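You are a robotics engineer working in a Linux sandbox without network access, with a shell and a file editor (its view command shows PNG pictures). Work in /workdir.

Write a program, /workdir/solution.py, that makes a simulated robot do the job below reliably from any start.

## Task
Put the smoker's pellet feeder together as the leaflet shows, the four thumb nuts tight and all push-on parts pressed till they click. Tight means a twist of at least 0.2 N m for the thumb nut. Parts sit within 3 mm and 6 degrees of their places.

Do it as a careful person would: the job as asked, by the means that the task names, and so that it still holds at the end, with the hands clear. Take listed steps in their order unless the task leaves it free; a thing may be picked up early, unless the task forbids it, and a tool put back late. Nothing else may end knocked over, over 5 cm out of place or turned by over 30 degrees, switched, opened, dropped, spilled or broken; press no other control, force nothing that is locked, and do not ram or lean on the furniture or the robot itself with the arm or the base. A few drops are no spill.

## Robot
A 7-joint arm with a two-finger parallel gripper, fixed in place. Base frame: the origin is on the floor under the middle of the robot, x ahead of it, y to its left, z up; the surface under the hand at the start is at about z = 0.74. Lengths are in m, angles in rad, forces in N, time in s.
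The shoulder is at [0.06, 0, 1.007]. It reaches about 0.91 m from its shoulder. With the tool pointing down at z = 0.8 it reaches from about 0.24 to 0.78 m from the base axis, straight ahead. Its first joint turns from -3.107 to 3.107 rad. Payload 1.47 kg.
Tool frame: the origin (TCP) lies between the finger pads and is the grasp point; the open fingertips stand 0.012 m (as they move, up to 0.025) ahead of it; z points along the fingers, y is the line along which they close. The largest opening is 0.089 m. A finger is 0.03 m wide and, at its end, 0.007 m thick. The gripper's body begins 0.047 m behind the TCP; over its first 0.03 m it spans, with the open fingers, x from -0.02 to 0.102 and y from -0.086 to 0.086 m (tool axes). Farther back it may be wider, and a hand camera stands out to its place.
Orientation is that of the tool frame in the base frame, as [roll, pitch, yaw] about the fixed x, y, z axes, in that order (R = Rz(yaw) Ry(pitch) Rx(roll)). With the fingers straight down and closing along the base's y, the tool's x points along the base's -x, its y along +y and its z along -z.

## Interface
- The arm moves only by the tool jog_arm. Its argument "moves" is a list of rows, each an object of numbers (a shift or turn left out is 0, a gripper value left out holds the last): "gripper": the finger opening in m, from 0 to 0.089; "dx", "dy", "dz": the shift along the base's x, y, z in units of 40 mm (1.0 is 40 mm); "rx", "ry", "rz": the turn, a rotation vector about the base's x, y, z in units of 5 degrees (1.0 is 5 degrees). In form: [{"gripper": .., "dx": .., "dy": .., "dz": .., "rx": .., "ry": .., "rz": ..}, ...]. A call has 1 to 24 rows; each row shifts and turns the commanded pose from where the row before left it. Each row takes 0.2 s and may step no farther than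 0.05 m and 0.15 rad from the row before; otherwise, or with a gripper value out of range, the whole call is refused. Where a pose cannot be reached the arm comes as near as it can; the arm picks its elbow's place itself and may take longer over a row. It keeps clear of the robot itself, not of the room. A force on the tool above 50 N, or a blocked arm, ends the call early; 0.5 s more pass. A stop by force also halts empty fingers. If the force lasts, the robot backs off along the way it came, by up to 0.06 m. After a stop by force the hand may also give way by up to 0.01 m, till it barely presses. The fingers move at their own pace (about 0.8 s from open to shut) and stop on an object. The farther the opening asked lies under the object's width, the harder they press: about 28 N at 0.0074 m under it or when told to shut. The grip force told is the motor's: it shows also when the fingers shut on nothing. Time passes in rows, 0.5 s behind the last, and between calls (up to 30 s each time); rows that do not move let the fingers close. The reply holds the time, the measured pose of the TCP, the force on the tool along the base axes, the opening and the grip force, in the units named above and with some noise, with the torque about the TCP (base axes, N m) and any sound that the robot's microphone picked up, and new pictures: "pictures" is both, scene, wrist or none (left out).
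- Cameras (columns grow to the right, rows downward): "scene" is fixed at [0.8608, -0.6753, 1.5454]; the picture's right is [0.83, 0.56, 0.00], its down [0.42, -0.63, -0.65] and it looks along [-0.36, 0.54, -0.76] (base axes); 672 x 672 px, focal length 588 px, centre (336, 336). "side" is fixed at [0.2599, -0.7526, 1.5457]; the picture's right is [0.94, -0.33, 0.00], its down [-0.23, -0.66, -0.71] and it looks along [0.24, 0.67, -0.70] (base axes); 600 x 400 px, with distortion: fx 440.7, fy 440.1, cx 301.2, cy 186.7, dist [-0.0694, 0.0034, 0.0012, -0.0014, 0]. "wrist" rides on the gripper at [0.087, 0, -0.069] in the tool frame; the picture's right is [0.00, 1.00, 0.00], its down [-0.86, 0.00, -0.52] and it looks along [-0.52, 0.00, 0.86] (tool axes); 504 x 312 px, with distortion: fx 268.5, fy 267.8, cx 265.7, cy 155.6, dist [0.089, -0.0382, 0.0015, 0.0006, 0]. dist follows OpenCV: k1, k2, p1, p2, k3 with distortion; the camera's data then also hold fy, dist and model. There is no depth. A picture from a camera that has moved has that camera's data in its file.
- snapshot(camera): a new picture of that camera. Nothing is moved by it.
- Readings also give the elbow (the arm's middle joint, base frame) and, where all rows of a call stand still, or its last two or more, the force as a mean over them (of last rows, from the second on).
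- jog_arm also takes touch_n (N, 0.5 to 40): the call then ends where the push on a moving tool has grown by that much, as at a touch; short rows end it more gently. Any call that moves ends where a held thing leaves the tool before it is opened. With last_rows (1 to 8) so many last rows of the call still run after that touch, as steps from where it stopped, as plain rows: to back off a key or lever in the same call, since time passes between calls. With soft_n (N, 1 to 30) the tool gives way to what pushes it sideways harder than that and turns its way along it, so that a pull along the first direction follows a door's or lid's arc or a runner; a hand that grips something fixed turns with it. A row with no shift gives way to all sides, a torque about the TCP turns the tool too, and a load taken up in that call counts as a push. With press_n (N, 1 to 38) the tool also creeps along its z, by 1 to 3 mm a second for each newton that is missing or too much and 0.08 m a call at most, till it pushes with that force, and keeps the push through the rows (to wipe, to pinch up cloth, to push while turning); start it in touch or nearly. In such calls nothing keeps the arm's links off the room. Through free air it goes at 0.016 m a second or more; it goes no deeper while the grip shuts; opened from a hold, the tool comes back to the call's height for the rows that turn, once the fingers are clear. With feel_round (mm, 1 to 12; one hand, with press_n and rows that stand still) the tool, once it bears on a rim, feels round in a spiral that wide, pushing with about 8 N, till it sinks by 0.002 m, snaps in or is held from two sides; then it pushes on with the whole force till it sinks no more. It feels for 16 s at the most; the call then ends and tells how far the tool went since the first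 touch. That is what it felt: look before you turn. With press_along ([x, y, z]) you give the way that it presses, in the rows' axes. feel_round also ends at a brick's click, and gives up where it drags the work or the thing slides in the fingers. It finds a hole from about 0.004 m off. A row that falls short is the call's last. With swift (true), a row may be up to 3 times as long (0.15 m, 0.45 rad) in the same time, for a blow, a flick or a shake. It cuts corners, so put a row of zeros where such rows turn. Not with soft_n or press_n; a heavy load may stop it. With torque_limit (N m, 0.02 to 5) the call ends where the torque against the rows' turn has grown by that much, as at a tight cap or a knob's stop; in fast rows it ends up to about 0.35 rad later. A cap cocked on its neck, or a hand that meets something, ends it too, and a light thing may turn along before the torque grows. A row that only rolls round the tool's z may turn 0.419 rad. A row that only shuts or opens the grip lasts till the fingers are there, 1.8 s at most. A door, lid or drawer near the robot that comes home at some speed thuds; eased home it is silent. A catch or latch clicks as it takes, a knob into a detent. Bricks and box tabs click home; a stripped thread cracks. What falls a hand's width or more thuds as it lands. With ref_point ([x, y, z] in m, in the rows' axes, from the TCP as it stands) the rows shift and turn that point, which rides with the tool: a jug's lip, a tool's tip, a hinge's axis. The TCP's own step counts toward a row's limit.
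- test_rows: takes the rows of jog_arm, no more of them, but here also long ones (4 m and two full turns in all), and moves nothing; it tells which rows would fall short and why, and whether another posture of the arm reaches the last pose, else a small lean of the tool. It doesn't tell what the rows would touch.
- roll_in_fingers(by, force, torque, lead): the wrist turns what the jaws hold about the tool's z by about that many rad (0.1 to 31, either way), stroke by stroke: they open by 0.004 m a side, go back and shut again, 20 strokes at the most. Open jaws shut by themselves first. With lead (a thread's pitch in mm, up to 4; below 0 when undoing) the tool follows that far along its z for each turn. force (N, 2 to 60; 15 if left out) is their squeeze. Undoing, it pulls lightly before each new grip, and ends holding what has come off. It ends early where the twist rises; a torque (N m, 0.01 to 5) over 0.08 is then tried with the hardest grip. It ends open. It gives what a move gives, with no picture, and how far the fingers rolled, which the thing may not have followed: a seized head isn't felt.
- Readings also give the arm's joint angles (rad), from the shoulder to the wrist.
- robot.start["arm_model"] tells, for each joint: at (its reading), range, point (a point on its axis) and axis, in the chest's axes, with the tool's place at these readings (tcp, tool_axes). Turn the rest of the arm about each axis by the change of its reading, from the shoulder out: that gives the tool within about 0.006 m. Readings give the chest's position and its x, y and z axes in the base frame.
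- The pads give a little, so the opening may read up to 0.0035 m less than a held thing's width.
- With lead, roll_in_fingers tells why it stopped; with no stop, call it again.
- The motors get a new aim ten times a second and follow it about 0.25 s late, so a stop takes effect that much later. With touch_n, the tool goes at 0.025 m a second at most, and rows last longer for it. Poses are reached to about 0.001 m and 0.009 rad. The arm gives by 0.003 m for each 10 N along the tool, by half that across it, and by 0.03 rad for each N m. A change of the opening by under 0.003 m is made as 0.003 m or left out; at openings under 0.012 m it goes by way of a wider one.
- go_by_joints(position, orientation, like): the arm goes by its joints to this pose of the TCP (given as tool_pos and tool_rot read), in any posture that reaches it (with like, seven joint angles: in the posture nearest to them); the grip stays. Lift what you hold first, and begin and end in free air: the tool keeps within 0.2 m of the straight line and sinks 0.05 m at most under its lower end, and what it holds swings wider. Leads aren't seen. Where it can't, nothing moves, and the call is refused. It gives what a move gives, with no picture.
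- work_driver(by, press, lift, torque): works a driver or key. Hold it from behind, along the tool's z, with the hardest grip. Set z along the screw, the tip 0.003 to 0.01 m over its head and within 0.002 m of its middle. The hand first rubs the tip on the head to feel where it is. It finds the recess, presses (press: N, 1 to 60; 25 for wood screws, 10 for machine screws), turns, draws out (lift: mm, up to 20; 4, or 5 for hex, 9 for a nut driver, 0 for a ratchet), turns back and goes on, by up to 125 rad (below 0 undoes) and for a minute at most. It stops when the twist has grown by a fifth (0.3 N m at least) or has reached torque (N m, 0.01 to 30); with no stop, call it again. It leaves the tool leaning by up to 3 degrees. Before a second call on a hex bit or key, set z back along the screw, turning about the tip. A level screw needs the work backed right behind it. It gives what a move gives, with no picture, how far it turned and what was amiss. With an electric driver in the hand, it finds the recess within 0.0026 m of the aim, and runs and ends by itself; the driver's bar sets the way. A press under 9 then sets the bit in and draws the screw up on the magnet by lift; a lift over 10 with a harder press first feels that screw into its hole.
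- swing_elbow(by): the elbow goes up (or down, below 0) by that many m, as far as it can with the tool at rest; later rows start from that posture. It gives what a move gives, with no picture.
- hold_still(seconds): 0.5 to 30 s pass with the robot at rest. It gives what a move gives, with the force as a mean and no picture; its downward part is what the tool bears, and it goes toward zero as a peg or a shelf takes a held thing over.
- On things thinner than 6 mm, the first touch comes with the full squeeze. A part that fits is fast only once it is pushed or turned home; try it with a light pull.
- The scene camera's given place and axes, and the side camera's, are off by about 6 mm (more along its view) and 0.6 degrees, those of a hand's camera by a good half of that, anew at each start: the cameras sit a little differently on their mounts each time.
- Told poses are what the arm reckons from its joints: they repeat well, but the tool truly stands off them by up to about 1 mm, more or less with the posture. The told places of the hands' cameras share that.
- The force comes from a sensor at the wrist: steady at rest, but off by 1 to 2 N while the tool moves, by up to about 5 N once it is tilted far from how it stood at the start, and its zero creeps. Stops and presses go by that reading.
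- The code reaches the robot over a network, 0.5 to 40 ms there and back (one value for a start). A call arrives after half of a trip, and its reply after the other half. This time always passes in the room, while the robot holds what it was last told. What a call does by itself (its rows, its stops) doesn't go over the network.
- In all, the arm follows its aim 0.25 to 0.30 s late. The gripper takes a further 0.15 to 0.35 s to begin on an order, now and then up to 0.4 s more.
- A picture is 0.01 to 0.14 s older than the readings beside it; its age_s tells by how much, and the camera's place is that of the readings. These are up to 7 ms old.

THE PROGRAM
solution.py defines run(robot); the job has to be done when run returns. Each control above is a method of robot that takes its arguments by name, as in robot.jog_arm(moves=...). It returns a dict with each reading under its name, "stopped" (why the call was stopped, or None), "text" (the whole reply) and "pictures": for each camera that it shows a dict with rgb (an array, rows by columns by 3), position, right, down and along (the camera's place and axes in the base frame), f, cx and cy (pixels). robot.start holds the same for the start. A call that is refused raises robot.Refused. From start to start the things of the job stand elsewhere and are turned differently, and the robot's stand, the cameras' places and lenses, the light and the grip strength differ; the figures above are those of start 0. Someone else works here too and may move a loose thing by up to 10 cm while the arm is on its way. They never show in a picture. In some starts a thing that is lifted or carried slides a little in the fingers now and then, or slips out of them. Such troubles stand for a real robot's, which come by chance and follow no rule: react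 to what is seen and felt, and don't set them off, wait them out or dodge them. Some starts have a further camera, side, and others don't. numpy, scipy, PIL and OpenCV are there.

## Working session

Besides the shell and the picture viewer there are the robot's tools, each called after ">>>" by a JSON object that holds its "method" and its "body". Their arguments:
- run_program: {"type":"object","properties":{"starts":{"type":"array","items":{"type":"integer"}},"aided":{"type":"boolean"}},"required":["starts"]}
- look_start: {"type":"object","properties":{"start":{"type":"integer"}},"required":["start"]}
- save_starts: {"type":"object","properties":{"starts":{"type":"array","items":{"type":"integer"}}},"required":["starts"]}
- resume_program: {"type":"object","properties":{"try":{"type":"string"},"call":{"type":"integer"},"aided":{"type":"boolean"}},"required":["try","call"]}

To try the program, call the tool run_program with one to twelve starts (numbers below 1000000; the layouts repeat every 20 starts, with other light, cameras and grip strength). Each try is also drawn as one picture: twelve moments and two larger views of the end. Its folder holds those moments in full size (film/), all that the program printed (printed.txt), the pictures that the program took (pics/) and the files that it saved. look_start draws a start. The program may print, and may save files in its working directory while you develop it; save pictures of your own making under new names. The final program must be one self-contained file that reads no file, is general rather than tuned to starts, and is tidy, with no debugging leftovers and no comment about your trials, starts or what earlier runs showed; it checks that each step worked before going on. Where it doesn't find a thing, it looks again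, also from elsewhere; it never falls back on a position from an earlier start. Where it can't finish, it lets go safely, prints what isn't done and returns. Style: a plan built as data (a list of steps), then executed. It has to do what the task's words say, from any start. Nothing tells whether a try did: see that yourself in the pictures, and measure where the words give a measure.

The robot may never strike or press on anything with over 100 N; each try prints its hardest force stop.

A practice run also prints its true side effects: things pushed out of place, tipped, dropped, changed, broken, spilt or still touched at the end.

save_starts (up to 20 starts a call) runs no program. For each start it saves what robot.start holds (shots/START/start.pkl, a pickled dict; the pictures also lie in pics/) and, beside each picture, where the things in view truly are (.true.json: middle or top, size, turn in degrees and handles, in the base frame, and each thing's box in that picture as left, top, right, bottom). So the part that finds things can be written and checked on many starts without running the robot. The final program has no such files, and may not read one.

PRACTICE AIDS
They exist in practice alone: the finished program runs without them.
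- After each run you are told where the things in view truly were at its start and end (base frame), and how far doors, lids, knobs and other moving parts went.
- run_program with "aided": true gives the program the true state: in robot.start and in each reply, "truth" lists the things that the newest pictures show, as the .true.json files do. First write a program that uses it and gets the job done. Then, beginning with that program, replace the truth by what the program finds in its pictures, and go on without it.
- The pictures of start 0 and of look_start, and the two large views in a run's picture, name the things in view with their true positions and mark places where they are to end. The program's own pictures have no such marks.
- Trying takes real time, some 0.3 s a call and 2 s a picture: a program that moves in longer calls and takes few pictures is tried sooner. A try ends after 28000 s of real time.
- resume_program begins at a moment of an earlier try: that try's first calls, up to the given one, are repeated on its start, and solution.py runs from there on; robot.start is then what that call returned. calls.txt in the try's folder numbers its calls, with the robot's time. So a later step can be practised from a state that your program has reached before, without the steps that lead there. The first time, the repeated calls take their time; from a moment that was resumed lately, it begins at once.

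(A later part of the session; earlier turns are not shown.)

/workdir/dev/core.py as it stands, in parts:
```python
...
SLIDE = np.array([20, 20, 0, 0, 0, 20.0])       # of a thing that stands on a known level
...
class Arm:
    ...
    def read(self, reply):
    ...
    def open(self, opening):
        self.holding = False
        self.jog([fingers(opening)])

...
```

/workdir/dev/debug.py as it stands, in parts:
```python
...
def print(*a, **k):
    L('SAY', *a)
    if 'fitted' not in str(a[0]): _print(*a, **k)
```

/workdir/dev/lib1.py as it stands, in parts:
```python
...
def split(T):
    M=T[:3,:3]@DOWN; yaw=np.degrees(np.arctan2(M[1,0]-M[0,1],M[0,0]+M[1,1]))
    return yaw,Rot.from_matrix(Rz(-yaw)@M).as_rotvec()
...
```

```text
truly, at the end (base frame, m): fire pot middle [0.57, 0.127, 0.77], turned -139.0 degrees; burn grate middle [0.571, 0.128, 0.781], turned -135.0 degrees; auger middle [0.57, 0.006, 0.812], turned -90.0 degrees; trough cover middle [0.571, 0.017, 0.827], turned -90.0 degrees; feed throat middle [0.57, -0.015, 0.861], turned -106.0 degrees; finger guard middle [0.57, -0.015, 0.888], turned -90.0 degrees; gear motor middle [0.571, -0.118, 0.812], turned -90.0 degrees; igniter middle [0.624, 0.152, 0.78], turned 111.0 degrees; bearing cap middle [0.57, -0.052, 0.827], turned -90.0 degrees; coupling clip middle [0.571, -0.08, 0.814], turned -90.0 degrees; cooling fan middle [0.571, -0.127, 0.872], turned -89.0 degrees; fan cowl middle [0.571, -0.127, 0.873], turned -90.0 degrees; thumb nut middle [0.628, -0.128, 0.778], turned -61.0 degrees; thumb nut middle [0.606, 0.058, 0.836], turned -19.0 degrees; thumb nut middle [0.512, -0.128, 0.778], turned -96.0 degrees; thumb nut middle [0.534, 0.058, 0.836], turned -46.0 degrees
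trouble at call 49 it slipped out of the fingers
trouble at call 93 it slipped out of the fingers
trouble at call 140 it slipped out of the fingers
trouble at call 184 it slipped out of the fingers
trouble at call 222 it isn't seen to sit in its seat
trouble at call 250 it isn't seen to sit in its seat
trouble at call 299 it isn't seen to sit in its seat
trouble at call 329 it isn't seen to sit in its seat
trouble at call 358 it isn't seen to sit in its seat
trouble at call 405 it isn't seen to sit in its seat
trouble at call 436 it isn't seen to sit in its seat
trouble at call 465 it isn't seen to sit in its seat
trouble at call 517 it isn't seen to sit in its seat
trouble at call 535 it slipped out of the fingers
trouble at call 625 it slipped out of the fingers

start 1: the program ran to its end; ended at 1768 s after 901 calls; force stops 0; side effects: none; picture: runs/021_start1/film.png
truly, at the start (base frame, m): fire pot middle [0.547, 0.231, 0.761], turned -86.0 degrees; burn grate middle [0.447, 0.268, 0.769], turned -97.0 degrees; auger middle [0.719, -0.012, 0.769], turned -90.0 degrees; trough cover middle [0.705, 0.271, 0.759], turned -96.0 degrees; feed throat middle [0.811, 0.36, 0.766], turned -79.0 degrees; finger guard middle [0.583, 0.343, 0.757], turned -101.0 degrees; gear motor middle [0.7, -0.237, 0.803], turned -87.0 degrees; igniter middle [0.62, -0.359, 0.779], turned -89.0 degrees; bearing cap middle [0.712, -0.165, 0.749], turned -92.0 degrees; coupling clip middle [0.452, -0.197, 0.75], turned -78.0 degrees; cooling fan middle [0.439, -0.128, 0.75], turned -51.0 degrees; fan cowl middle [0.831, -0.308, 0.756], turned -57.0 degrees; thumb nut middle [0.495, -0.332, 0.771], turned -89.0 degrees; thumb nut middle [0.496, -0.392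, 0.771], turned -89.0 degrees; thumb nut middle [0.555, -0.33, 0.771], turned -89.0 degrees; thumb nut middle [0.556, -0.39, 0.771], turned -89.0 degrees
truly, at the end (base frame, m): fire pot middle [0.57, 0.128, 0.77], turned -54.0 degrees; burn grate middle [0.571, 0.128, 0.781], turned -90.0 degrees; auger middle [0.57, 0.004, 0.812], turned -90.0 degrees; trough cover middle [0.568, 0.018, 0.827], turned -91.0 degrees; feed throat middle [0.569, -0.014, 0.863], turned -103.0 degrees; finger guard middle [0.571, -0.014, 0.89], turned -150.0 degrees; gear motor middle [0.57, -0.118, 0.812], turned -90.0 degrees; igniter middle [0.624, 0.152, 0.78], turned -34.0 degrees; bearing cap middle [0.57, -0.052, 0.827], turned -90.0 degrees; coupling clip middle [0.57, -0.081, 0.814], turned -91.0 degrees; cooling fan middle [0.57, -0.127, 0.872], turned -31.0 degrees; fan cowl middle [0.57, -0.127, 0.873], turned -31.0 degrees; thumb nut middle [0.563, -0.014, 0.845], turned 91.0 degrees; thumb nut middle [0.628, -0.128, 0.778], turned -58.0 degrees; thumb nut middle [0.512, -0.128, 0.778], turned -163.0 degrees; thumb nut middle [0.534, 0.058, 0.836], turned -33.0 degrees
trouble at call 96 it slipped out of the fingers
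trouble at call 164 it doesn't go into its seat
trouble at call 253 it slipped out of the fingers
trouble at call 294 it slipped out of the fingers
trouble at call 301 the hand can't get at it
trouble at call 306 the hand can't get at it
trouble at call 354 it isn't to be seen
trouble at call 359 the hand can't get at it
trouble at call 364 the hand can't get at it
trouble at call 385 the hand can't get at it
trouble at call 390 the hand can't get at it
trouble at call 395 the hand can't get at it
trouble at call 417 the hand can't get at it
trouble at call 432 it slipped out of the fingers
trouble at call 450 the fingers didn't close on it rightly
trouble at call 518 it slipped out of the fingers
trouble at call 564 it slipped out of the fingers
trouble at call 648 it slipped out of the fingers
trouble at call 703 the arm doesn't get there
trouble at call 753 the arm doesn't get there
trouble at call 810 it doesn't go into its seat

start 2: the program ran to its end; ended at 2540 s after 1151 calls; force stops 0; side effects: none; picture: runs/021_start2/film.png
truly, at the start (base frame, m): fire pot middle [0.492, 0.224, 0.761], turned -81.0 degrees; burn grate middle [0.459, 0.333, 0.769], turned -66.0 degrees; auger middle [0.738, -0.001, 0.769], turned -88.0 degrees; trough cover middle [0.704, 0.253, 0.759], turned -93.0 degrees; feed throat middle [0.679, 0.434, 0.766], turned -102.0 degrees; finger guard middle [0.602, 0.291, 0.757], turned -85.0 degrees; gear motor middle [0.697, -0.253, 0.803], turned -88.0 degrees; igniter middle [0.513, -0.411, 0.779], turned -118.0 degrees; bearing cap middle [0.688, -0.126, 0.749], turned -91.0 degrees; coupling clip middle [0.404, -0.14, 0.75], turned -106.0 degrees; cooling fan middle [0.508, -0.218, 0.75],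 turned -75.0 degrees; fan cowl middle [0.843, -0.315, 0.756], turned -92.0 degrees; thumb nut middle [0.417, -0.325, 0.771], turned -118.0 degrees; thumb nut middle [0.388, -0.378, 0.771], turned -118.0 degrees; thumb nut middle [0.47, -0.354, 0.771], turned -118.0 degrees; thumb nut middle [0.441, -0.407, 0.771], turned -118.0 degrees
truly, at the end (base frame, m): fire pot middle [0.571, 0.128, 0.77], turned -68.0 degrees; burn grate middle [0.572, 0.129, 0.781], turned -90.0 degrees; auger middle [0.733, -0.006, 0.769], turned -89.0 degrees; trough cover middle [0.704, 0.253, 0.759], turned -93.0 degrees; feed throat middle [0.679, 0.434, 0.766], turned -102.0 degrees; finger guard middle [0.602, 0.291, 0.757], turned -85.0 degrees; gear motor middle [0.697, -0.253, 0.803], turned -88.0 degrees; igniter middle [0.57, 0.053, 0.801], turned 0.0 degrees; bearing cap middle [0.568, -0.085, 0.758], turned -26.0 degrees; coupling clip middle [0.404, -0.14, 0.75], turned -106.0 degrees; cooling fan middle [0.508, -0.218, 0.75], turned -75.0 degrees; fan cowl middle [0.843, -0.315, 0.756], turned -92.0 degrees; thumb nut middle [0.417, -0.325, 0.771], turned -118.0 degrees; thumb nut middle [0.388, -0.378, 0.771], turned -118.0 degrees; thumb nut middle [0.47, -0.354, 0.771], turned -118.0 degrees; thumb nut middle [0.441, -0.407, 0.771], turned -118.0 degrees
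trouble at call 70 it slipped out of the fingers
trouble at call 90 the fingers didn't close on it rightly
trouble at call 106 the fingers didn't close on it rightly
trouble at call 169 the fingers didn't close on it rightly
trouble at call 185 the fingers didn't close on it rightly
trouble at call 198 it doesn't stay in its place
trouble at call 246 it isn't to be seen
trouble at call 264 the fingers didn't close on it rightly
trouble at call 280 the fingers didn't close on it rightly
trouble at call 327 it isn't to be seen
trouble at call 394 it doesn't go into its seat
trouble at call 445 it doesn't go into its seat
trouble at call 500 it doesn't go into its seat
trouble at call 571 it doesn't go into its seat
trouble at call 630 it doesn't go into its seat
trouble at call 682 it doesn't go into its seat
trouble at call 752 it doesn't go into its seat
trouble at call 806 it doesn't go into its seat
trouble at call 860 it doesn't go into its seat
trouble at call 933 it doesn't go into its seat
trouble at call 956 it slipped out of the fingers
trouble at call 963 the hand can't get at it
trouble at call 974 it doesn't stay in its place
trouble at call 1034 the fingers didn't close on it rightly
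trouble at call 1039 the hand can't get at it
trouble at call 1048 the hand can't get at it
trouble at call 1090 it isn't to be seen
trouble at call 1097 it isn't where it was
trouble at call 1108 it doesn't stay in its place
trouble at call 1150 it isn't to be seen
bearing cap: it isn't to be seen
not done: bearing cap, trough cover, thumb nut, thumb nut, gear motor, thumb nut, thumb nut, coupling clip, cooling fan, fan cowl, feed throat, finger guard

start 3: the program ran to its end; ended at 1622 s after 995 calls; force stops 0; side effects: none; picture: runs/021_start3/film.png
truly, at the start (base frame, m): fire pot middle [0.509, 0.258, 0.761], turned -61.0 degrees; burn grate middle [0.444, 0.373, 0.769], turned -84.0 degrees; auger middle [0.684, -0.02, 0.769], turned -91.0 degrees; trough cover middle [0.717, 0.167, 0.759], turned -82.0 degrees; feed throat middle [0.778, 0.375, 0.766], turned -78.0 degrees; finger guard middle [0.604, 0.226, 0.757], turned -62.0 degrees; gear motor middle [0.709, -0.248, 0.803], turned -91.0 degrees; igniter middle [0.6, -0.424, 0.779], turned -107.0 degrees; bearing cap middle [0.748, -0.047, 0.749], turned -81.0 degrees; coupling clip middle [0.447, -0.15, 0.75], turned -93.0 degrees; cooling fan middle [0.529, -0.242, 0.75], turned -101.0 degrees; fan cowl middle [0.845, -0.266, 0.756], turned -105.0 degrees; thumb nut middle [0.489, -0.359, 0.771], turned -107.0 degrees; thumb nut middle [0.472, -0.417, 0.771], turned -107.0 degrees; thumb nut middle [0.546, -0.376, 0.771], turned -107.0 degrees; thumb nut middle [0.529, -0.434, 0.771], turned -107.0 degrees
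truly, at the end (base frame, m): fire pot middle [0.571, 0.128, 0.77], turned -61.0 degrees; burn grate middle [0.571, 0.128, 0.781], turned -135.0 degrees; auger middle [0.57, 0.005, 0.812], turned -90.0 degrees; trough cover middle [0.571, 0.018, 0.827], turned -90.0 degrees; feed throat middle [0.571, -0.014, 0.861], turned -109.0 degrees; finger guard middle [0.571, -0.014, 0.888], turned -90.0 degrees; gear motor middle [0.569, -0.118, 0.812], turned -90.0 degrees; igniter middle [0.605, -0.234, 0.767], turned -105.0 degrees; bearing cap middle [0.57, -0.052, 0.827], turned -89.0 degrees; coupling clip middle [0.373, 0.168, 0.751], turned -60.0 degrees; cooling fan middle [0.569, -0.128, 0.872], turned -147.0 degrees; fan cowl middle [0.569, -0.128, 0.873], turned -148.0 degrees; thumb nut middle [0.512, -0.128, 0.778], turned -113.0 degrees; thumb nut middle [0.606, 0.058, 0.836], turned -18.0 degrees; thumb nut middle [0.534, 0.058, 0.836], turned -116.0 degrees; thumb nut middle [0.628, -0.128, 0.778], turned -77.0 degrees
trouble at call 47 it slipped out of the fingers
trouble at call 88 it slipped out of the fingers
trouble at call 101 it isn't where it was
trouble at call 149 it isn't to be seen
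trouble at call 191 it isn't to be seen
trouble at call 198 it isn't where it was
trouble at call 244 it isn't to be seen
trouble at call 286 it isn't to be seen
trouble at call 335 it isn't to be seen
trouble at call 386 it isn't to be seen
trouble at call 437 it isn't to be seen
trouble at call 498 it slipped out of the fingers
trouble at call 562 it slipped out of the fingers
trouble at call 604 it slipped out of the fingers
trouble at call 613 it isn't where it was
trouble at call 719 it slipped out of the fingers
trouble at call 738 the fingers didn't close on it rightly
trouble at call 777 the fingers didn't close on it rightly
trouble at call 866 the fingers didn't close on it rightly
trouble at call 905 it can't be turned the right way up

start 5: the program ran to its end; ended at 1055 s after 593 calls; force stops 0; side effects: none; picture: runs/021_start5/film.png
truly, at the start (base frame, m): fire pot middle [0.413, 0.147, 0.761], turned -68.0 degrees; burn grate middle [0.446, 0.255, 0.769], turned -113.0 degrees; auger middle [0.705, 0.06, 0.769], turned -85.0 degrees; trough cover middle [0.731, 0.271, 0.759], turned -99.0 degrees; feed throat middle [0.6, 0.408, 0.766], turned -107.0 degrees; finger guard middle [0.574, 0.227, 0.757], turned -83.0 degrees; gear motor middle [0.698, -0.255, 0.803], turned -88.0 degrees; igniter middle [0.569, -0.393, 0.779], turned -89.0 degrees; bearing cap middle [0.74, -0.089, 0.749], turned -58.0 degrees; coupling clip middle [0.454, -0.245, 0.75], turned -54.0 degrees; cooling fan middle [0.583, -0.256, 0.75], turned -100.0 degrees; fan cowl middle [0.704, -0.385, 0.756], turned -71.0 degrees; thumb nut middle [0.443, -0.364, 0.771], turned -89.0 degrees; thumb nut middle [0.444, -0.424, 0.771], turned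 -89.0 degrees; thumb nut middle [0.503, -0.364, 0.771], turned -89.0 degrees; thumb nut middle [0.504, -0.424, 0.771], turned -89.0 degrees
truly, at the end (base frame, m): fire pot middle [0.571, 0.128, 0.77], turned 9.0 degrees; burn grate middle [0.572, 0.128, 0.781], turned -136.0 degrees; auger middle [0.57, 0.006, 0.812], turned -90.0 degrees; trough cover middle [0.571, 0.019, 0.827], turned -90.0 degrees; feed throat middle [0.6, 0.408, 0.766], turned -107.0 degrees; finger guard middle [0.574, 0.227, 0.757], turned -83.0 degrees; gear motor middle [0.319, 0.005, 0.776], turned -169.0 degrees; igniter middle [0.624, 0.152, 0.78], turned 115.0 degrees; bearing cap middle [0.57, -0.052, 0.827], turned -90.0 degrees; coupling clip middle [0.454, -0.245, 0.75], turned -54.0 degrees; cooling fan middle [0.529, -0.258, 0.75], turned 43.0 degrees; fan cowl middle [0.799, -0.446, 0.756], turned -73.0 degrees; thumb nut middle [0.444, -0.37, 0.771], turned -94.0 degrees; thumb nut middle [0.44, -0.43, 0.771], turned -94.0 degrees; thumb nut middle [0.606, 0.058, 0.836], turned -52.0 degrees; thumb nut middle [0.534, 0.058, 0.836], turned -48.0 degrees
trouble at call 46 it slipped out of the fingers
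trouble at call 64 the fingers didn't close on it rightly
trouble at call 113 a move was refused: it found no way there; nothing moved
trouble at call 115 a move was refused: it found no way there; nothing moved
trouble at call 117 a move was refused: it found no way there; nothing moved
trouble at call 134 it slipped out of the fingers
trouble at call 193 it slipped out of the fingers
trouble at call 211 it slipped out of the fingers
trouble at call 411 it slipped out of the fingers
trouble at call 429 the fingers didn't close on it rightly
trouble at call 446 it slipped out of the fingers
trouble at call 469 it isn't where it was
trouble at call 485 the arm doesn't get there
trouble at call 503 the arm doesn't get there
trouble at call 529 it isn't where it was
trouble at call 546 the arm doesn't get there
trouble at call 564 the arm doesn't get there
trouble at call 589 it isn't where it was
gear motor: it isn't where it was
not done: gear motor, thumb nut, thumb nut, coupling clip, cooling fan, fan cowl, feed throat, finger guard

start 8: the program ran to its end; ended at 2689 s after 1413 calls; force stops 0; side effects: none; picture: runs/021_start8/film.png
truly, at the start (base frame, m): fire pot middle [0.462, 0.258, 0.761], turned -58.0 degrees; burn grate middle [0.464, 0.367, 0.769], turned -108.0 degrees; auger middle [0.686, 0.047, 0.769], turned -90.0 degrees; trough cover middle [0.73, 0.219, 0.759], turned -89.0 degrees; feed throat middle [0.733, 0.366, 0.766], turned -103.0 degrees; finger guard middle [0.563, 0.316, 0.757], turned -83.0 degrees; gear motor middle [0.702, -0.249, 0.803], turned -84.0 degrees; igniter middle [0.627, -0.434, 0.779], turned -109.0 degrees; bearing cap middle [0.69, -0.145, 0.749], turned -88.0 degrees; coupling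 clip middle [0.439, -0.267, 0.75], turned -75.0 degrees; cooling fan middle [0.44, -0.125, 0.75], turned -120.0 degrees; fan cowl middle [0.83, -0.349, 0.756], turned -120.0 degrees; thumb nut middle [0.518, -0.366, 0.771], turned -109.0 degrees; thumb nut middle [0.499, -0.423, 0.771], turned -109.0 degrees; thumb nut middle [0.575, -0.385, 0.771], turned -109.0 degrees; thumb nut middle [0.556, -0.442, 0.771], turned -109.0 degrees
truly, at the end (base frame, m): fire pot middle [0.569, 0.129, 0.77], turned -29.0 degrees; burn grate middle [0.57, 0.129, 0.781], turned -135.0 degrees; auger middle [0.569, 0.007, 0.812], turned -90.0 degrees; trough cover middle [0.568, 0.018, 0.827], turned -91.0 degrees; feed throat middle [0.733, 0.366, 0.766], turned -103.0 degrees; finger guard middle [0.563, 0.316, 0.757], turned -83.0 degrees; gear motor middle [0.568, -0.119, 0.812], turned -90.0 degrees; igniter middle [0.624, 0.152, 0.78], turned -56.0 degrees; bearing cap middle [0.569, -0.052, 0.827], turned -90.0 degrees; coupling clip middle [0.351, -0.318, 0.751], turned -120.0 degrees; cooling fan middle [0.298, -0.059, 0.75], turned -6.0 degrees; fan cowl middle [0.83, -0.349, 0.756], turned -120.0 degrees; thumb nut middle [0.511, -0.128, 0.778], turned -98.0 degrees; thumb nut middle [0.534, 0.058, 0.836], turned -56.0 degrees; thumb nut middle [0.627, -0.128, 0.778], turned -157.0 degrees; thumb nut middle [0.606, 0.058, 0.836], turned -5.0 degrees
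trouble at call 115 it slipped out of the fingers
trouble at call 139 the housing isn't where it was
trouble at call 170 the housing isn't where it was
trouble at call 238 it isn't seen to sit in its seat
trouble at call 292 it isn't seen to sit in its seat
trouble at call 320 it isn't seen to sit in its seat
trouble at call 353 it doesn't stay in its place
trouble at call 373 the fingers didn't close on it rightly
trouble at call 378 the hand can't get at it
trouble at call 410 it doesn't stay in its place
trouble at call 497 it slipped out of the fingers
trouble at call 585 it slipped out of the fingers
trouble at call 674 it slipped out of the fingers
trouble at call 733 it slipped out of the fingers
trouble at call 811 the fingers didn't close on it rightly
trouble at call 827 the fingers didn't close on it rightly
trouble at call 862 the fingers didn't close on it rightly
trouble at call 883 the fingers didn't close on it rightly
trouble at call 902 the fingers didn't close on it rightly
trouble at call 939 it can't be turned the right way up
trouble at call 954 it slipped out of the fingers
trouble at call 1003 it isn't to be seen
trouble at call 1054 it isn't to be seen
trouble at call 1101 it isn't to be seen
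trouble at call 1158 it isn't to be seen
trouble at call 1212 it isn't to be seen
trouble at call 1259 it isn't to be seen
trouble at call 1308 it isn't to be seen
trouble at call 1362 it isn't to be seen
trouble at call 1412 it isn't to be seen
cooling fan: it isn't to be seen
not done: cooling fan, fan cowl, feed throat, finger guard

start 9: the program ran to its end; ended at 1861 s after 1119 calls; force stops 0; side effects: none; picture: runs/021_start9/film.png
truly, at the start (base frame, m): fire pot middle [0.392, 0.137, 0.761], turned -113.0 degrees; burn grate middle [0.52, 0.377, 0.769], turned -97.0 degrees; auger middle [0.72, 0.055, 0.769], turned -110.0 degrees; trough cover middle [0.698, 0.278, 0.759], turned -94.0 degrees; feed throat middle [0.614, 0.394, 0.766], turned -105.0 degrees; finger guard middle [0.549, 0.243, 0.757], turned -127.0 degrees; gear motor middle [0.693, -0.23, 0.803], turned -93.0 degrees; igniter middle [0.567, -0.363, 0.779], turned -79.0 degrees; bearing cap middle [0.72, -0.14, 0.749], turned -74.0 degrees; coupling clip middle [0.38, -0.207, 0.75], turned -61.0 degrees; cooling fan middle [0.452, -0.181, 0.75], turned -71.0 degrees; fan cowl middle [0.705, -0.418, 0.756], turned -111.0 degrees; thumb nut middle [0.439, -0.359, 0.771], turned -79.0 degrees; thumb nut middle [0.45, -0.417, 0.771], turned -79.0 degrees; thumb nut middle [0.497, -0.347, 0.771], turned -79.0 degrees; thumb nut middle [0.509, -0.406, 0.771], turned -79.0 degrees
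truly, at the end (base frame, m): fire pot middle [0.571, 0.128, 0.77], turned -89.0 degrees; burn grate middle [0.425, 0.378, 0.756], turned -42.0 degrees; auger middle [0.571, 0.006, 0.812], turned -90.0 degrees; trough cover middle [0.57, 0.018, 0.827], turned -90.0 degrees; feed throat middle [0.571, -0.014, 0.861], turned -147.0 degrees; finger guard middle [0.473, 0.31, 0.754], turned -87.0 degrees; gear motor middle [0.571, -0.118, 0.812], turned -90.0 degrees; igniter middle [0.624, 0.152, 0.78], turned -36.0 degrees; bearing cap middle [0.571, -0.053, 0.827], turned 90.0 degrees; coupling clip middle [0.571, -0.081, 0.814], turned -90.0 degrees; cooling fan middle [0.571, -0.128, 0.872], turned -90.0 degrees; fan cowl middle [0.571, -0.128, 0.873], turned -90.0 degrees; thumb nut middle [0.628, -0.128, 0.778], turned -36.0 degrees; thumb nut middle [0.512, -0.128, 0.778], turned -147.0 degrees; thumb nut middle [0.534, 0.058, 0.836], turned -36.0 degrees; thumb nut middle [0.606, 0.058, 0.836], turned -52.0 degrees
trouble at call 72 it slipped out of the fingers
trouble at call 122 it slipped out of the fingers
trouble at call 156 the fingers didn't close on it rightly
trouble at call 172 the fingers didn't close on it rightly
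trouble at call 212 the fingers didn't close on it rightly
trouble at call 246 the fingers didn't close on it rightly
trouble at call 263 the fingers didn't close on it rightly
trouble at call 300 the fingers didn't close on it rightly
trouble at call 324 it can't be turned the right way up
trouble at call 339 it slipped out of the fingers
trouble at call 385 it slipped out of the fingers
trouble at call 424 it didn't click
trouble at call 452 it didn't click
trouble at call 496 it didn't click
trouble at call 523 it didn't click
trouble at call 549 it didn't click
trouble at call 595 it didn't click
trouble at call 622 it didn't click
trouble at call 646 it didn't click
trouble at call 687 it didn't click
trouble at call 839 it slipped out of the fingers
trouble at call 955 it slipped out of the fingers
trouble at call 1118 it can't be turned the right way up
finger guard: it can't be turned the right way up
not done: finger guard

start 13: the program ran to its end; ended at 255 s after 117 calls; force stops 0; side effects: fd pot is still touched; picture: runs/021_start13/film.png
truly, at the start (base frame, m): fire pot middle [0.446, 0.228, 0.761], turned -115.0 degrees; burn grate middle [0.551, 0.231, 0.769], turned -123.0 degrees; auger middle [0.727, 0.082, 0.769], turned -114.0 degrees; trough cover middle [0.729, 0.272, 0.759], turned -90.0 degrees; feed throat middle [0.579, 0.434, 0.766], turned -96.0 degrees; finger guard middle [0.605, 0.319, 0.757], turned -117.0 degrees; gear motor middle [0.715, -0.244, 0.803], turned -87.0 degrees; igniter middle [0.637, -0.414, 0.779], turned -97.0 degrees; bearing cap middle [0.729, -0.129, 0.749], turned -92.0 degrees; coupling clip middle [0.44, -0.222, 0.75], turned -122.0 degrees; cooling fan middle [0.594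, -0.254, 0.75], turned -79.0 degrees; fan cowl middle [0.737, -0.399, 0.756], turned -100.0 degrees; thumb nut middle [0.516, -0.37, 0.771], turned -97.0 degrees; thumb nut middle [0.509, -0.429, 0.771], turned -97.0 degrees; thumb nut middle [0.576, -0.377, 0.771], turned -97.0 degrees; thumb nut middle [0.569, -0.436, 0.771], turned -97.0 degrees
truly, at the end (base frame, m): fire pot middle [0.391, 0.283, 1.086], turned -52.0 degrees; burn grate middle [0.551, 0.231, 0.769], turned -123.0 degrees; auger middle [0.727, 0.082, 0.769], turned -114.0 degrees; trough cover middle [0.729, 0.272, 0.759], turned -90.0 degrees; feed throat middle [0.579, 0.434, 0.766], turned -96.0 degrees; finger guard middle [0.605, 0.319, 0.757], turned -117.0 degrees; gear motor middle [0.715, -0.244, 0.803], turned -87.0 degrees; igniter middle [0.637, -0.414, 0.779], turned -97.0 degrees; bearing cap middle [0.729, -0.129, 0.749], turned -92.0 degrees; coupling clip middle [0.44, -0.222, 0.75], turned -122.0 degrees; cooling fan middle [0.594, -0.254, 0.75], turned -79.0 degrees; fan cowl middle [0.737, -0.399, 0.756], turned -100.0 degrees; thumb nut middle [0.516, -0.37, 0.771], turned -97.0 degrees; thumb nut middle [0.509, -0.429, 0.771], turned -97.0 degrees; thumb nut middle [0.576, -0.377, 0.771], turned -97.0 degrees; thumb nut middle [0.569, -0.436, 0.771], turned -97.0 degrees
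trouble at call 49 it slipped out of the fingers
trouble at call 86 a move was refused: it found no way there; nothing moved
trouble at call 88 a move was refused: it found no way there; nothing moved
trouble at call 90 a move was refused: it found no way there; nothing moved
trouble at call 92 a move was refused: it found no way there; nothing moved
trouble at call 94 a move was refused: it found no way there; nothing moved
trouble at call 96 a move was refused: it found no way there; nothing moved
trouble at call 98 a move was refused: it found no way there; nothing moved
trouble at call 100 a move was refused: it found no way there; nothing moved
fire pot: a move was refused: it found no way there; nothing moved
not done: fire pot, igniter, burn grate, auger, bearing cap, trough cover, thumb nut, thumb nut, gear motor, thumb nut, thumb nut, coupling clip, cooling fan, fan cowl, feed throat, finger guard
trouble at call 103 a move was refused: it found no way there; nothing moved
while withdrawing: a move was refused: it found no way there; nothing moved
trouble at call 105 a move was refused: it found no way there; nothing moved
while withdrawing: a move was refused: it found no way there; nothing moved
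trouble at call 107 a move was refused: it found no way there; nothing moved
while withdrawing: a move was refused: it found no way there; nothing moved

start 14: the program ran to its end; ended at 1068 s after 547 calls; force stops 0; side effects: none; picture: runs/021_start14/film.png
truly, at the start (base frame, m): fire pot middle [0.397, 0.16, 0.761], turned -123.0 degrees; burn grate middle [0.599, 0.231, 0.769], turned -68.0 degrees; auger middle [0.715, -0.021, 0.769], turned -107.0 degrees; trough cover middle [0.711, 0.196, 0.759], turned -85.0 degrees; feed throat middle [0.583, 0.43, 0.766], turned -124.0 degrees; finger guard middle [0.477, 0.323, 0.757], turned -73.0 degrees; gear motor middle [0.72, -0.235, 0.803], turned -88.0 degrees; igniter middle [0.591, -0.401, 0.779], turned -72.0 degrees; bearing cap middle [0.714, -0.153, 0.749], turned -113.0 degrees; coupling clip middle [0.427, -0.145, 0.75], turned -65.0 degrees; cooling fan middle [0.51, -0.251, 0.75], turned -125.0 degrees; fan cowl middle [0.818, -0.34, 0.756], turned -124.0 degrees; thumb nut middle [0.463, -0.411, 0.771], turned -72.0 degrees; thumb nut middle [0.481, -0.468, 0.771], turned -72.0 degrees; thumb nut middle [0.52, -0.393, 0.771], turned -72.0 degrees; thumb nut middle [0.538, -0.45, 0.771], turned -72.0 degrees
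truly, at the end (base frame, m): fire pot middle [0.571, 0.128, 0.77], turned -115.0 degrees; burn grate middle [0.572, 0.128, 0.781], turned -90.0 degrees; auger middle [0.57, 0.005, 0.812], turned -90.0 degrees; trough cover middle [0.697, 0.148, 0.764], turned -101.0 degrees; feed throat middle [0.583, 0.43, 0.766], turned -124.0 degrees; finger guard middle [0.477, 0.323, 0.757], turned -73.0 degrees; gear motor middle [0.72, -0.235, 0.803], turned -88.0 degrees; igniter middle [0.621, 0.124, 0.776], turned -16.0 degrees; bearing cap middle [0.57, -0.052, 0.827], turned -91.0 degrees; coupling clip middle [0.427, -0.145, 0.75], turned -65.0 degrees; cooling fan middle [0.51, -0.251, 0.75], turned -125.0 degrees; fan cowl middle [0.818, -0.34, 0.756], turned -124.0 degrees; thumb nut middle [0.463, -0.411, 0.771], turned -72.0 degrees; thumb nut middle [0.481, -0.468, 0.771], turned -72.0 degrees; thumb nut middle [0.52, -0.393, 0.771], turned -72.0 degrees; thumb nut middle [0.538, -0.45, 0.771], turned -72.0 degrees
trouble at call 85 it slipped out of the fingers
trouble at call 109 the fingers didn't close on it rightly
trouble at call 122 it doesn't stay in its place
trouble at call 143 the hand can't get at it
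trouble at call 148 the hand can't get at it
trouble at call 153 the hand can't get at it
trouble at call 175 the hand can't get at it
trouble at call 180 the hand can't get at it
trouble at call 205 the hand can't get at it
trouble at call 246 it isn't to be seen
trouble at call 261 it slipped out of the fingers
trouble at call 344 it slipped out of the fingers
trouble at call 362 the fingers didn't close on it rightly
trouble at call 379 the fingers didn't close on it rightly
trouble at call 412 the fingers didn't close on it rightly
trouble at call 428 the fingers didn't close on it rightly
trouble at call 444 the fingers didn't close on it rightly
trouble at call 481 the fingers didn't close on it rightly
trouble at call 498 the fingers didn't close on it rightly
trouble at call 514 the fingers didn't close on it rightly
trouble at call 546 the fingers didn't close on it rightly
trough cover: the fingers didn't close on it rightly
not done: trough cover, thumb nut, thumb nut, gear motor, thumb nut, thumb nut, coupling clip, cooling fan, fan cowl, feed throat, finger guard
```

```bash
cd /workdir; cat > dev/dr <<'E'
#!/usr/bin/env python3
# dr RUN [step word] : the steps with a drop, in brief
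import sys,re,glob
for d in sorted(glob.glob('/workdir/runs/%s*'%sys.argv[1]),key=lambda d:int(d.split('start')[1])):
    if 'start' in sys.argv[1] and not d.endswith(sys.argv[1]): continue
    L=open(d+'/log.txt').read().split('\n'); steps=[]
    for i,l in enumerate(L):
        if l.startswith('STEP'): steps.append([])
        if steps: steps[-1].append((i+1,l))
    for s in steps:
        T=[l for _,l in s if l.startswith('TROUBLE')]
        if not T: continue
        name=s[0][1][5:].split(' cpu')[0]
        if len(sys.argv)>2:
            if sys.argv[2] not in name: continue
            print('==',d.split('/')[-1],name); look=''
            for i,l in s:
                l=re.sub(r'  +',' ',l).replace('[ ','[').replace(name+' ','')
                if l.startswith(' look'): look='v'+l.split()[1]+(' '+l.split('truth')[1].replace('.','') if 'truth' in l else '')
                if re.match(r'TROUBLE|DROP| SEARCH| approach| took| PUT| SLIDE| MAKE| confirmed| unwind',l) and 'slipped' not in l: print(' L%d'%i,l.split(' hold')[0].replace('TROUBLE','!')[:90],look if re.match(' SEARCH| took|TROUBLE',l) else '')
        else:
            k=next((j for j,(_,l) in enumerate(s) if l.startswith(' SEARCH')),None)
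            f=re.sub(r'  +',' ',s[k][1].split(name)[1]) if k else '-'
            a=next((j for j,(_,l) in enumerate(s) if l.startswith('AFTER')),None)
            tr=next((l.split('truth')[1] for _,l in s[a:] if 'truth' in l),'') if a else ''
            print(d.split('start')[1],name.split()[-1],'L%d'%s[0][0],'drop' if a else '    ','OK ' if not any('GAVE' in t for t in T) else 'BAD',len(T)-2*bool(a),re.sub(r'  +',' ',tr).replace('.',''),'|',f)
E
chmod +x dev/dr; dev/dr 021
```

```text
0 pot L62 drop OK  0  [483 204 761] -1210 |  [483.2 204.3 740. ] y14.6 t0.0 s0.66
0 igniter L137 drop OK  0  [ 577 -213 748] -20 |  [ 576.4 -239.8 747.7] y179.1 t90.0 s0.69
0 grate L217 drop OK  0  [485 345 769] -1000 |  [484.8 345.1 740. ] y23.4 t0.0 s0.64
0 auger L293 drop BAD 10  [706 36 769] -1060 |  [705.9 34.4 769. ] y73.6 t90.0 s0.59
0 cap L866 drop OK  0  [666 -97 749] -1240 |  [666.2 -97.3 740. ] y56.2 t0.0 s0.78
0 nut L1026 drop OK  0  [ 436 -355 771] -940 |  [437.2 -77.3 746.7] y78.3 t77.7 s0.79
1 grate L141 drop OK  0  [446 265 769] -890 |  [445.7 266. 740. ] y44.8 t0.0 s0.67
1 auger L216      OK  1  |  [718.8 -11.8 769. ] y-90.5 t90.0 s0.69
1 nut L441 drop OK  0  [ 555 -330 771] -890 |  [ 548.4 -282.8 740. ] y5.3 t0.0 s0.76
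1 nut L511 drop BAD 10  [ 555 -330 771] -890 |  [568.3 -21.4 878.3] y158.6 t172.3 s0.55
1 motor L690 drop OK  1  [ 600 -255 783] -910 |  [ 599.8 -190.7 765. ] y-90.8 t88.4 s0.63
1 nut L830 drop OK  0  [ 492 -395 771] -930 |  [ 522.8 -179.1 740. ] y-2.0 t0.0 s0.76
1 nut L908      OK  1  |  [ 493.3 -394.6 752. ] y2.8 t0.0 s0.75
1 cowl L1059 drop OK  0  [ 698 -306 756] -390 |  [ 697.7 -305.5 740. ] y21.3 t0.0 s0.79
1 throat L1132      OK  3  |  [811.1 359.3 740. ] y-13.7 t0.0 s0.78
2 igniter L101 drop BAD 10  [570 9 801] 00 |  [621.3 149.2 753.3] y-103.2 t0.0 s0.54
2 auger L491      BAD 11  |  [737.3 -0.6 769.3] y-87.6 t90.0 s0.69
2 cap L1637 drop BAD 10  [568 -85 758] -260 |  [742.5 52.4 740.3] y0.2 t0.0 s0.51
3 pot L59 drop OK  0  [536 208 761] -610 |  [536.9 208.9 739.6] y-2.5 t0.0 s0.65
3 igniter L131 drop BAD 10  [ 605 -234 767] -1050 |  [ 603.3 -228. 751.6] y5.3 t0.0 s0.53
3 cap L612 drop OK  0  [742 -46 749] -760 |  [743.5 -45.6 739.6] y103.7 t0.0 s0.74
3 nut L724 drop OK  0  [ 529 -434 771] -1070 |  [540.1 -72.2 748.8] y4.2 t0.0 s0.79
3 nut L797 drop OK  1  [ 479 -390 771] -1020 |  [ 461.2 -133.7 759.6] y8.7 t0.0 s0.52
3 clip L1001 drop BAD 5  [481 119 751] -830 |  [490.1 120.3 750.6] y96.1 t90.0 s0.72
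5 pot L57 drop OK  5  [474 135 766] -550 |  [468.6 135.7 739.5] y6.6 t0.0 s0.65
5 igniter L286 drop OK  1  [ 564 -152 757] -1200 |  [ 587.9 -165.8 756.4] y-118.8 t90.0 s0.76
5 motor L673 drop BAD 10  [ 662 -330 776] -880 |  [ 659.8 -267.3 764.5] y-88.2 t88.4 s0.60
8 auger L186 drop BAD 10  [683 44 769] -910 |  [681. 41.6 769.4] y-90.7 t90.0 s0.59
8 nut L804 drop OK  0  [ 576 -384 771] -1090 |  [ 590.6 -101. 753.1] y-58.5 t78.0 s0.73
8 nut L949 drop OK  0  [ 576 -385 771] -1090 |  [ 507.4 -242.1 747.2] y177.0 t77.7 s0.72
8 nut L1098 drop OK  0  [ 604 -276 751] -630 |  [ 590.9 -288.9 747.2] y134.3 t77.7 s0.75
8 clip L1199 drop BAD 7  [ 445 -341 751] -830 |  [ 452.6 -337.4 756.3] y97.4 t118.5 s0.68
8 fan L1526 drop BAD 10  [298 -59 750] -60 | -
9 igniter L100 drop OK  0  [ 585 -198 748] -30 |  [ 584.9 -171.4 748.2] y-3.4 t90.0 s0.69
9 grate L180 drop BAD 8  [445 336 756] -370 |  [420.6 322.3 767.5] y29.0 t112.3 s0.67
9 auger L497 drop OK  0  [594 11 823] -920 |  [586.7 7.5 823.5] y94.3 t90.0 s0.54
9 cap L578 drop BAD 10  [ 739 -162 749] 610 |  [ 738. -162.6 740.5] y60.9 t0.0 s0.72
9 clip L1288 drop OK  0  [ 367 -188 750] -520 |  [ 363.2 -188.1 740.5] y120.7 t0.0 s0.51
9 guard L1494 drop BAD 2  [501 238 754] -1480 |  [493. 249.6 764.3] y-147.7 t124.3 s0.79
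13 pot L58 drop BAD 12  [416 259 761] -1090 |  [416.6 258.7 782.2] y-175.0 t180.0 s0.73
14 igniter L118 drop BAD 10  [621 124 776] -160 |  [620.5 148.3 754.5] y-79.4 t0.0 s0.54
14 grate L346 drop OK  0  [620 282 769] -790 |  [620.9 282.5 740. ] y11.0 t0.0 s0.67
14 cover L496 drop BAD 10  [693 148 764] -1000 |  [692.3 148.9 744.7] y-99.9 t4.5 s0.80
16 auger L192 drop BAD 10  [674 -40 755] -1240 |  [676.3 -36.4 755.7] y146.3 t90.0 s0.59
16 cover L1170      OK  3  |  [706.5 264.8 739.8] y-101.1 t0.0 s0.78
16 motor L1317 drop OK  0  [ 665 -227 803] -940 |  [ 663.9 -236.1 739.8] y-94.6 t0.0 s0.74
16 nut L1388 drop OK  2  [ 490 -350 757] -500 |  [ 489. -348.8 747.8] y3.8 t0.0 s0.66
16 cowl L1719 drop BAD 2  [ 598 -307 767] 1050 |  [ 612.2 -302.1 767.6] y-75.5 t90.0 s0.72
16 guard L2036 drop OK  0  [570 229 757] -1200 |  [571. 229.8 739.8] y0.2 t0.0 s0.79
26 pot L66 drop OK  0  [426 251 761] -690 |  [422.8 248.5 781.2] y174.7 t180.0 s0.61
26 motor L487 drop BAD 13  [ 654 -340 785] -1500 |  [ 654. -279.1 770.4] y-146.0 t86.5 s0.59
27 auger L193 drop BAD 10  [660 54 755] -940 |  [659.9 55.4 755.3] y176.3 t90.0 s0.54
27 cover L386 drop BAD 10  [650 67 769] -1140 |  [646.1 73.1 784.8] y-114.4 t167.8 s0.71
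```

```bash
cd /workdir; dev/dr 021_start1 throat; W=200 dev/lg 021_start1 1132 1175
```

```text
== 021_start1 feed throat
 L1140  approach [810.3 360.2 740. ] y3.6 t0.0 s0.73 cost 29.6 True 
 L1148  took [810. 360.9 739.9] y4.8 t0.0 s0.73 v216  [810 361 766] -790
 L1166 ! the arm doesn't get there v218  [571 -14 884] -1130
 L1167  PUT DOWN [809.98 360.85 739.93] 0.0 
 L1185  SEARCH -> [811.1 359.3 740. ] y-13.7 t0.0 s0.78 v221  [811 359 766] -760
 L1192  approach [811. 359.5 740. ] y-13.5 t0.0 s0.78 cost 29.8 True 
 L1200  took [810.8 360.1 740.3] y-14.6 t0.0 s0.78 v224  [811 360 766] -760
 L1235  SLIDE [2.67 0.02 -6.78] [0. -0. -0.] 
 L1245 ! the arm doesn't get there v227  [567 -14 885] -1050
 L1246  PUT DOWN [810.79 360.08 740.31] 0.0 
 L1263  SEARCH -> [803.3 355.6 740. ] y-2.8 t0.0 s0.77 v230  [803 355 766] -750
 L1270  approach [803. 355.3 740. ] y-2.9 t0.0 s0.77 cost 27.9 True 
 L1279  took [803.1 355.9 740.4] y-2.0 t0.0 s0.77 v233  [803 356 766] -750
 L1288  SLIDE [0.16 -0. -3.23] [0. -0. 0.] 
 L1312  SLIDE [-2.73 -0.01 -0.07] [-0. -0. 0.] 
 L1357 ! it doesn't go into its seat v237  [568 -15 880] -1030
 L1358  PUT DOWN [803.13 355.85 740.4 ] 0.0 
 L1391  SEARCH -> [791. 350. 740.] y-1.2 t0.0 s0.72 v248  [791 350 766] -750
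 L1400  approach [791.3 350.2 740. ] y-1.2 t0.0 s0.72 cost 26.2 True 
 L1408  took [790.9 350.6 740.2] y-3.0 t0.0 s0.72 v251  [791 350 766] -750
 L1465  confirmed [570.3 -13.3 835. ] y-30.4 t0.0 s0.72 
STEP feed throat cpu 464 t 1333.9
 #679 1339.0 [759.1 331.8 884.8] y210.1 l35.0 F [-1.0,1.3,0.6] Mz -0.13 w72.1 g0 j0.5,0.8,-0.1 
 #680 1340.0 [759. 331.6 884.7] y210.0 l35.0 F [-1.0,1.1,0.9] Mz -0.11 w72.1 g0 j0.5,0.8,-0.1 
 look 214 call 681 truth [811. 360. 766.] -79.0
 seen feed throat [810.5 360.4 740. ] y3.6 t0.0 s0.75
 #682 1341.7 [784.5 346.4 843.3] y210.0 l34.9 F [-1.7,1.3,0.2] Mz -0.14 w72.1 g0 j0.5,1.0,-0.1 
 look 215 call 683 truth [811. 360. 766.] -79.0
 seen feed throat [810.3 360.2 740. ] y3.6 t0.0 s0.72
 approach feed throat [810.3 360.2 740. ] y3.6 t0.0 s0.73 cost 29.6 True
 #684 1343.2 [791.6 349.8 831.4] y210.5 l34.9 F [-1.1,1.2,0.4] Mz -0.12 w72.1 g0 j0.5,1.0,-0.1 
 feel [17.24 10.29 -28.67] 5
 #685 1345.6 [809.2 360. 803.8] y210.5 l35.0 F [-1.0,0.9,0.1] Mz -0.1 w72.1 g0 j0.5,1.2,-0.1 
 #686 1346.6 [808.9 360.2 803.6] y210.5 l35.0 F [-1.1,1.2,0.3] Mz -0.11 w72.1 g0 j0.5,1.2,-0.1 
 shut
 #687 1348.5 [809.1 360.1 803.8] y210.5 l35.0 F [-1.3,1.0,2.3] Mz -0.11 w56.8 g28 j0.5,1.2,-0.1 
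 look 216 call 688 truth [810. 361. 766.] -79.0
 took feed throat [810. 360.9 739.9] y4.8 t0.0 s0.73 hold [-35.7 -0.12 52.97]
 feel [0. 0. 30.] 13
 #689 1350.8 [809. 360.6 833.6] y210.5 l35.0 F [-1.3,1.1,-0.9] Mz -0.13 w56.8 g28 j0.5,1.1,-0.1 
 #690 1355.0 [568.1 -12.9 941.3] y175.6 l34.7 F [-0.2,1.4,-1.2] Mz -0.1 w56.8 g28 j0.5,-0.1,-0.5 
 look 217 call 691 truth [569. -13. 904.] -114.0
 seat [569.75 -12.76 835.02] housing [569.62 0.58 740.02] -90.18
 #692 1357.6 [569.7 -13.7 922.3] y175.4 l35.3 F [-0.6,-0.3,4.7] Mz -0.07 w56.8 g27 j0.5,-0.1,-0.5 
 #693 1358.5 [569.7 -13.8 922.3] y175.4 l35.3 F [-0.8,-0.1,4.9] Mz -0.08 w56.8 g27 j0.5,-0.1,-0.5 
 look 218 call 694 truth [571. -14. 884.] -113.0
 seat [569.86 -12.86 835.02] housing [569.87 0.3 740.02] -90.22
 #695 1361.1 [571.2 -15.3 918.6] y175.4 l35.5 F [-0.6,-1.7,10.3] Mz -0.1 w56.8 g27 j0.4,-0.1,-0.5 
 #696 1362.1 [571.2 -15.6 918.4] y175.3 l35.4 F [-0.2,-2.2,9.4] Mz -0.09 w56.8 g27 j0.4,-0.1,-0.5 
 #697 1363.2 [570.7 -15.6 917.8] y175.3 l35.6 F [-0.3,-3.8,13.0] Mz -0.11 w56.8 g27 j0.4,-0.0,-0.5 
 #698 1364.2 [570.7 -15.9 917.6] y175.3 l35.6 F [-0.4,-3.9,12.6] Mz -0.12 w56.8 g27 j0.4,-0.0,-0.5 
 #699 1365.4 [570. -15.6 917.1] y175.3 l35.8 F [0.4,-5.2,14.4] Mz -0.12 w56.8 g27 j0.4,-0.0,-0.5 
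 #700 1366.4 [569.9 -15.5 917. ] y175.3 l35.8 F [0.3,-5.6,14.2] Mz -0.08 w56.8 g28 j0.4,-0.0,-0.5 
 #701 1367.5 [569.7 -15.7 916.7] y175.1 l35.3 F [-0.5,-7.5,16.9] Mz -0.09 w56.8 g27 j0.4,-0.0,-0.5 
 #702 1368.5 [569.7 -15.7 916.7] y175.1 l35.3 F [-0.4,-7.5,16.9] Mz -0.1 w56.8 g28 j0.4,-0.0,-0.5 
TROUBLE the arm doesn't get there
 PUT DOWN [809.98 360.85 739.93] 0.0
 feel [0. 0. 30.] 13
 #703 1370.5 [563.9 -6.1 933.9] y175.3 l34.0 F [-0.3,0.8,-1.2] Mz -0.06 w56.8 g27 j0.5,-0.1,-0.5 
 #704 1374.2 [802.5 370.4 879.7] y210.6 l33.7 F [-1.4,1.1,-0.3] Mz -0.12 w56.8 g27 j0.5,1.1,-0.0 
 #705 1375.2 [802.5 370.2 880.1] y210.6 l33.8 F [-1.3,1.2,-0.1] Mz -0.12 w56.8 g27 j0.5,1.1,-0.0 
 look 219 call 706 truth [804. 370. 844.] -76.0
 #707 1377.8 [809.9 359.6 828.1] y210.9 l34.8 F [-1.0,1.4,-0.2] Mz -0.13 w56.8 g27 j0.5,1.2,-0.0 
 #708 1379.0 [808.7 360.2 829.2] y210.9 l34.8 F [-1.2,1.2,0.0] Mz -0.12 w56.8 g28 j0.5,1.1,-0.0 
 feel [-0. -0. -40.] 4
```

```bash
cd /workdir; dev/dr 021_start1 auger; W=150 dev/lg 021_start1 232 275 | cut -c1-130
```

```text
== 021_start1 auger
 L223  approach [719. -33. 769.] y-90.2 t90.0 s0.53 cost 14.5 True 
 L231  took [718.7 -33.6 769.4] y-90.1 t90.0 s0.53 v44  [719 -12 769] -900
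 L303 ! it doesn't go into its seat v48  [570 27 830] -900
 L304  PUT DOWN [718.73 -33.56 769.44] 89.99999999999999 
 L320  SEARCH -> [718.8 -11.8 769. ] y-90.5 t90.0 s0.69 v51  [719 -12 769] -900
 L327  approach [718.6 -12. 769. ] y-90.5 t90.0 s0.69 cost 14.5 True 
 L336  took [718.6 -11.9 769.7] y-90.5 t90.0 s0.69 v54  [719 -12 769] -900
 L357  confirmed [570.4 5.7 812. ] y-90.1 t90.0 s0.69 
 feel [0. 0. 30.] 13
 #134 268.8 [719. -31.4 821. ] y89.7 l0.1 F [0.2,0.2,-1.3] Mz -0.01 w31.2 g28 j-0.1,0.8,0.2 
 #135 271.3 [569.6 7.9 917.9] y89.7 l0.4 F [-0.2,0.7,-1.7] Mz 0.0 w31.2 g28 j-0.2,0.2,0.2 
 look 45 call 136 truth [570. 27. 896.] -90.0
 seat [570.14 5.58 812.02] housing [570.13 -0.12 740.02] -90.11
 #137 275.2 [570.1 7.9 850.7] y89.7 l0.4 F [0.5,0.5,-1.3] Mz 0.01 w31.2 g28 j-0.2,0.3,0.2 
 look 46 call 138 truth [570. 27. 829.] -90.0
 seat [570.14 5.68 812.02] housing [570.13 -0.02 740.02] -90.09
 #139 278.3 [570.6 7.8 848.2] y89.8 l0.7 F [-0.2,-0.2,0.3] Mz 0.03 w31.2 g28 j-0.2,0.3,0.2 
 gap 14.9 off [0.35 -0.27]
 feel [-0.36 -0.01 -19. ] 3
 #140 280.2 [570.7 7.7 841.9] y89.7 l0.7 F [-0.3,-0.1,1.2] Mz -0.01 w31.2 g28 j-0.2,0.3,0.2 S7 touch was asked; the commanded pose
 gap 8.6 off [0.45 -0.39]
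 gap 8.6 off [0.45 -0.39]
 feel [-0.95 -0.01 -16.2 ] 8
 #141 281.8 [570.6 7.7 841.9] y89.7 l0.7 F [-0.6,0.2,0.8] Mz 0.01 w31.2 g28 j-0.2,0.3,0.2 S5 touch was asked; the commanded pose n
 gap 8.6 off [0.35 -0.39]
 feel_round
 #142 294.2 [568.8 11.6 838.2] y90.0 l1.2 F [1.3,0.9,-0.6] Mz 0.04 w30.8 g28 j-0.2,0.3,0.2 S4: it sank and bears again,or is held 
 feel [-0. -0. -8.] 3
 #143 295.3 [568.9 11.6 838.2] y89.9 l1.3 F [0.1,0.4,0.5] Mz 0.07 w30.8 g28 j-0.2,0.3,0.2 S3 touch was asked; the commanded pose n
 gap 4.9 off [-0.79 3.32]
 gap 4.9 off [-0.79 3.32]
 feel [-0.95 -0.02 -12.53] 8
 #144 296.8 [568.9 11.6 838.2] y89.9 l1.2 F [-0.3,0.5,1.1] Mz 0.06 w30.8 g28 j-0.2,0.3,0.2 S5 touch was asked; the commanded pose 
 gap 4.9 off [-0.83 3.32]
 #145 298.0 [570.1 8.5 851.2] y89.4 l0.1 F [-0.1,0.5,-1.5] Mz 0.0 w30.8 g27 j-0.2,0.3,0.2 
 look 47 call 146 truth [570. 27. 830.] -90.0
 seat [570.09 5.78 812.02] housing [570.08 0.08 740.02] -90.11
 #147 300.7 [570.3 8.4 848.2] y89.4 l0.1 F [0.0,0.3,-1.5] Mz 0.0 w30.8 g28 j-0.2,0.3,0.2 
 gap 14.9 off [0.2 0.02]
 feel [-0.36 -0.01 -19.03] 3
 #148 302.1 [570. 8.1 845.3] y89.5 l0.1 F [0.1,0.3,-1.1] Mz 0.0 w30.8 g28 j-0.2,0.3,0.2 S5 touch was asked; the commanded pose now
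 gap 12.0 off [-0.14 -0.28]
 gap 12.0 off [-0.14 -0.28]
 feel [-0.95 -0.02 -19.63] 8
 #149 304.0 [570. 7.8 842.1] y89.5 l0.4 F [0.0,0.4,0.9] Mz 0.01 w30.8 g29 j-0.2,0.3,0.2 S7 touch was asked; the commanded pose now
 gap 8.8 off [-0.1 -0.47]
 feel_round
 #150 315.7 [569.9 11.7 838.2] y89.0 l0.8 F [1.4,1.6,-0.9] Mz 0.12 w30.8 g28 j-0.1,0.3,0.2 S4: it sank and bears again,or is held 
 feel [-0. -0. -8.] 3
 #151 316.7 [570.1 11.7 838.1] y88.9 l0.8 F [0.7,0.9,0.1] Mz 0.05 w30.8 g28 j-0.1,0.3,0.2 S3 touch was asked; the commanded pose n
 gap 4.8 off [0.23 3.27]
 gap 4.8 off [0.23 3.27]
```

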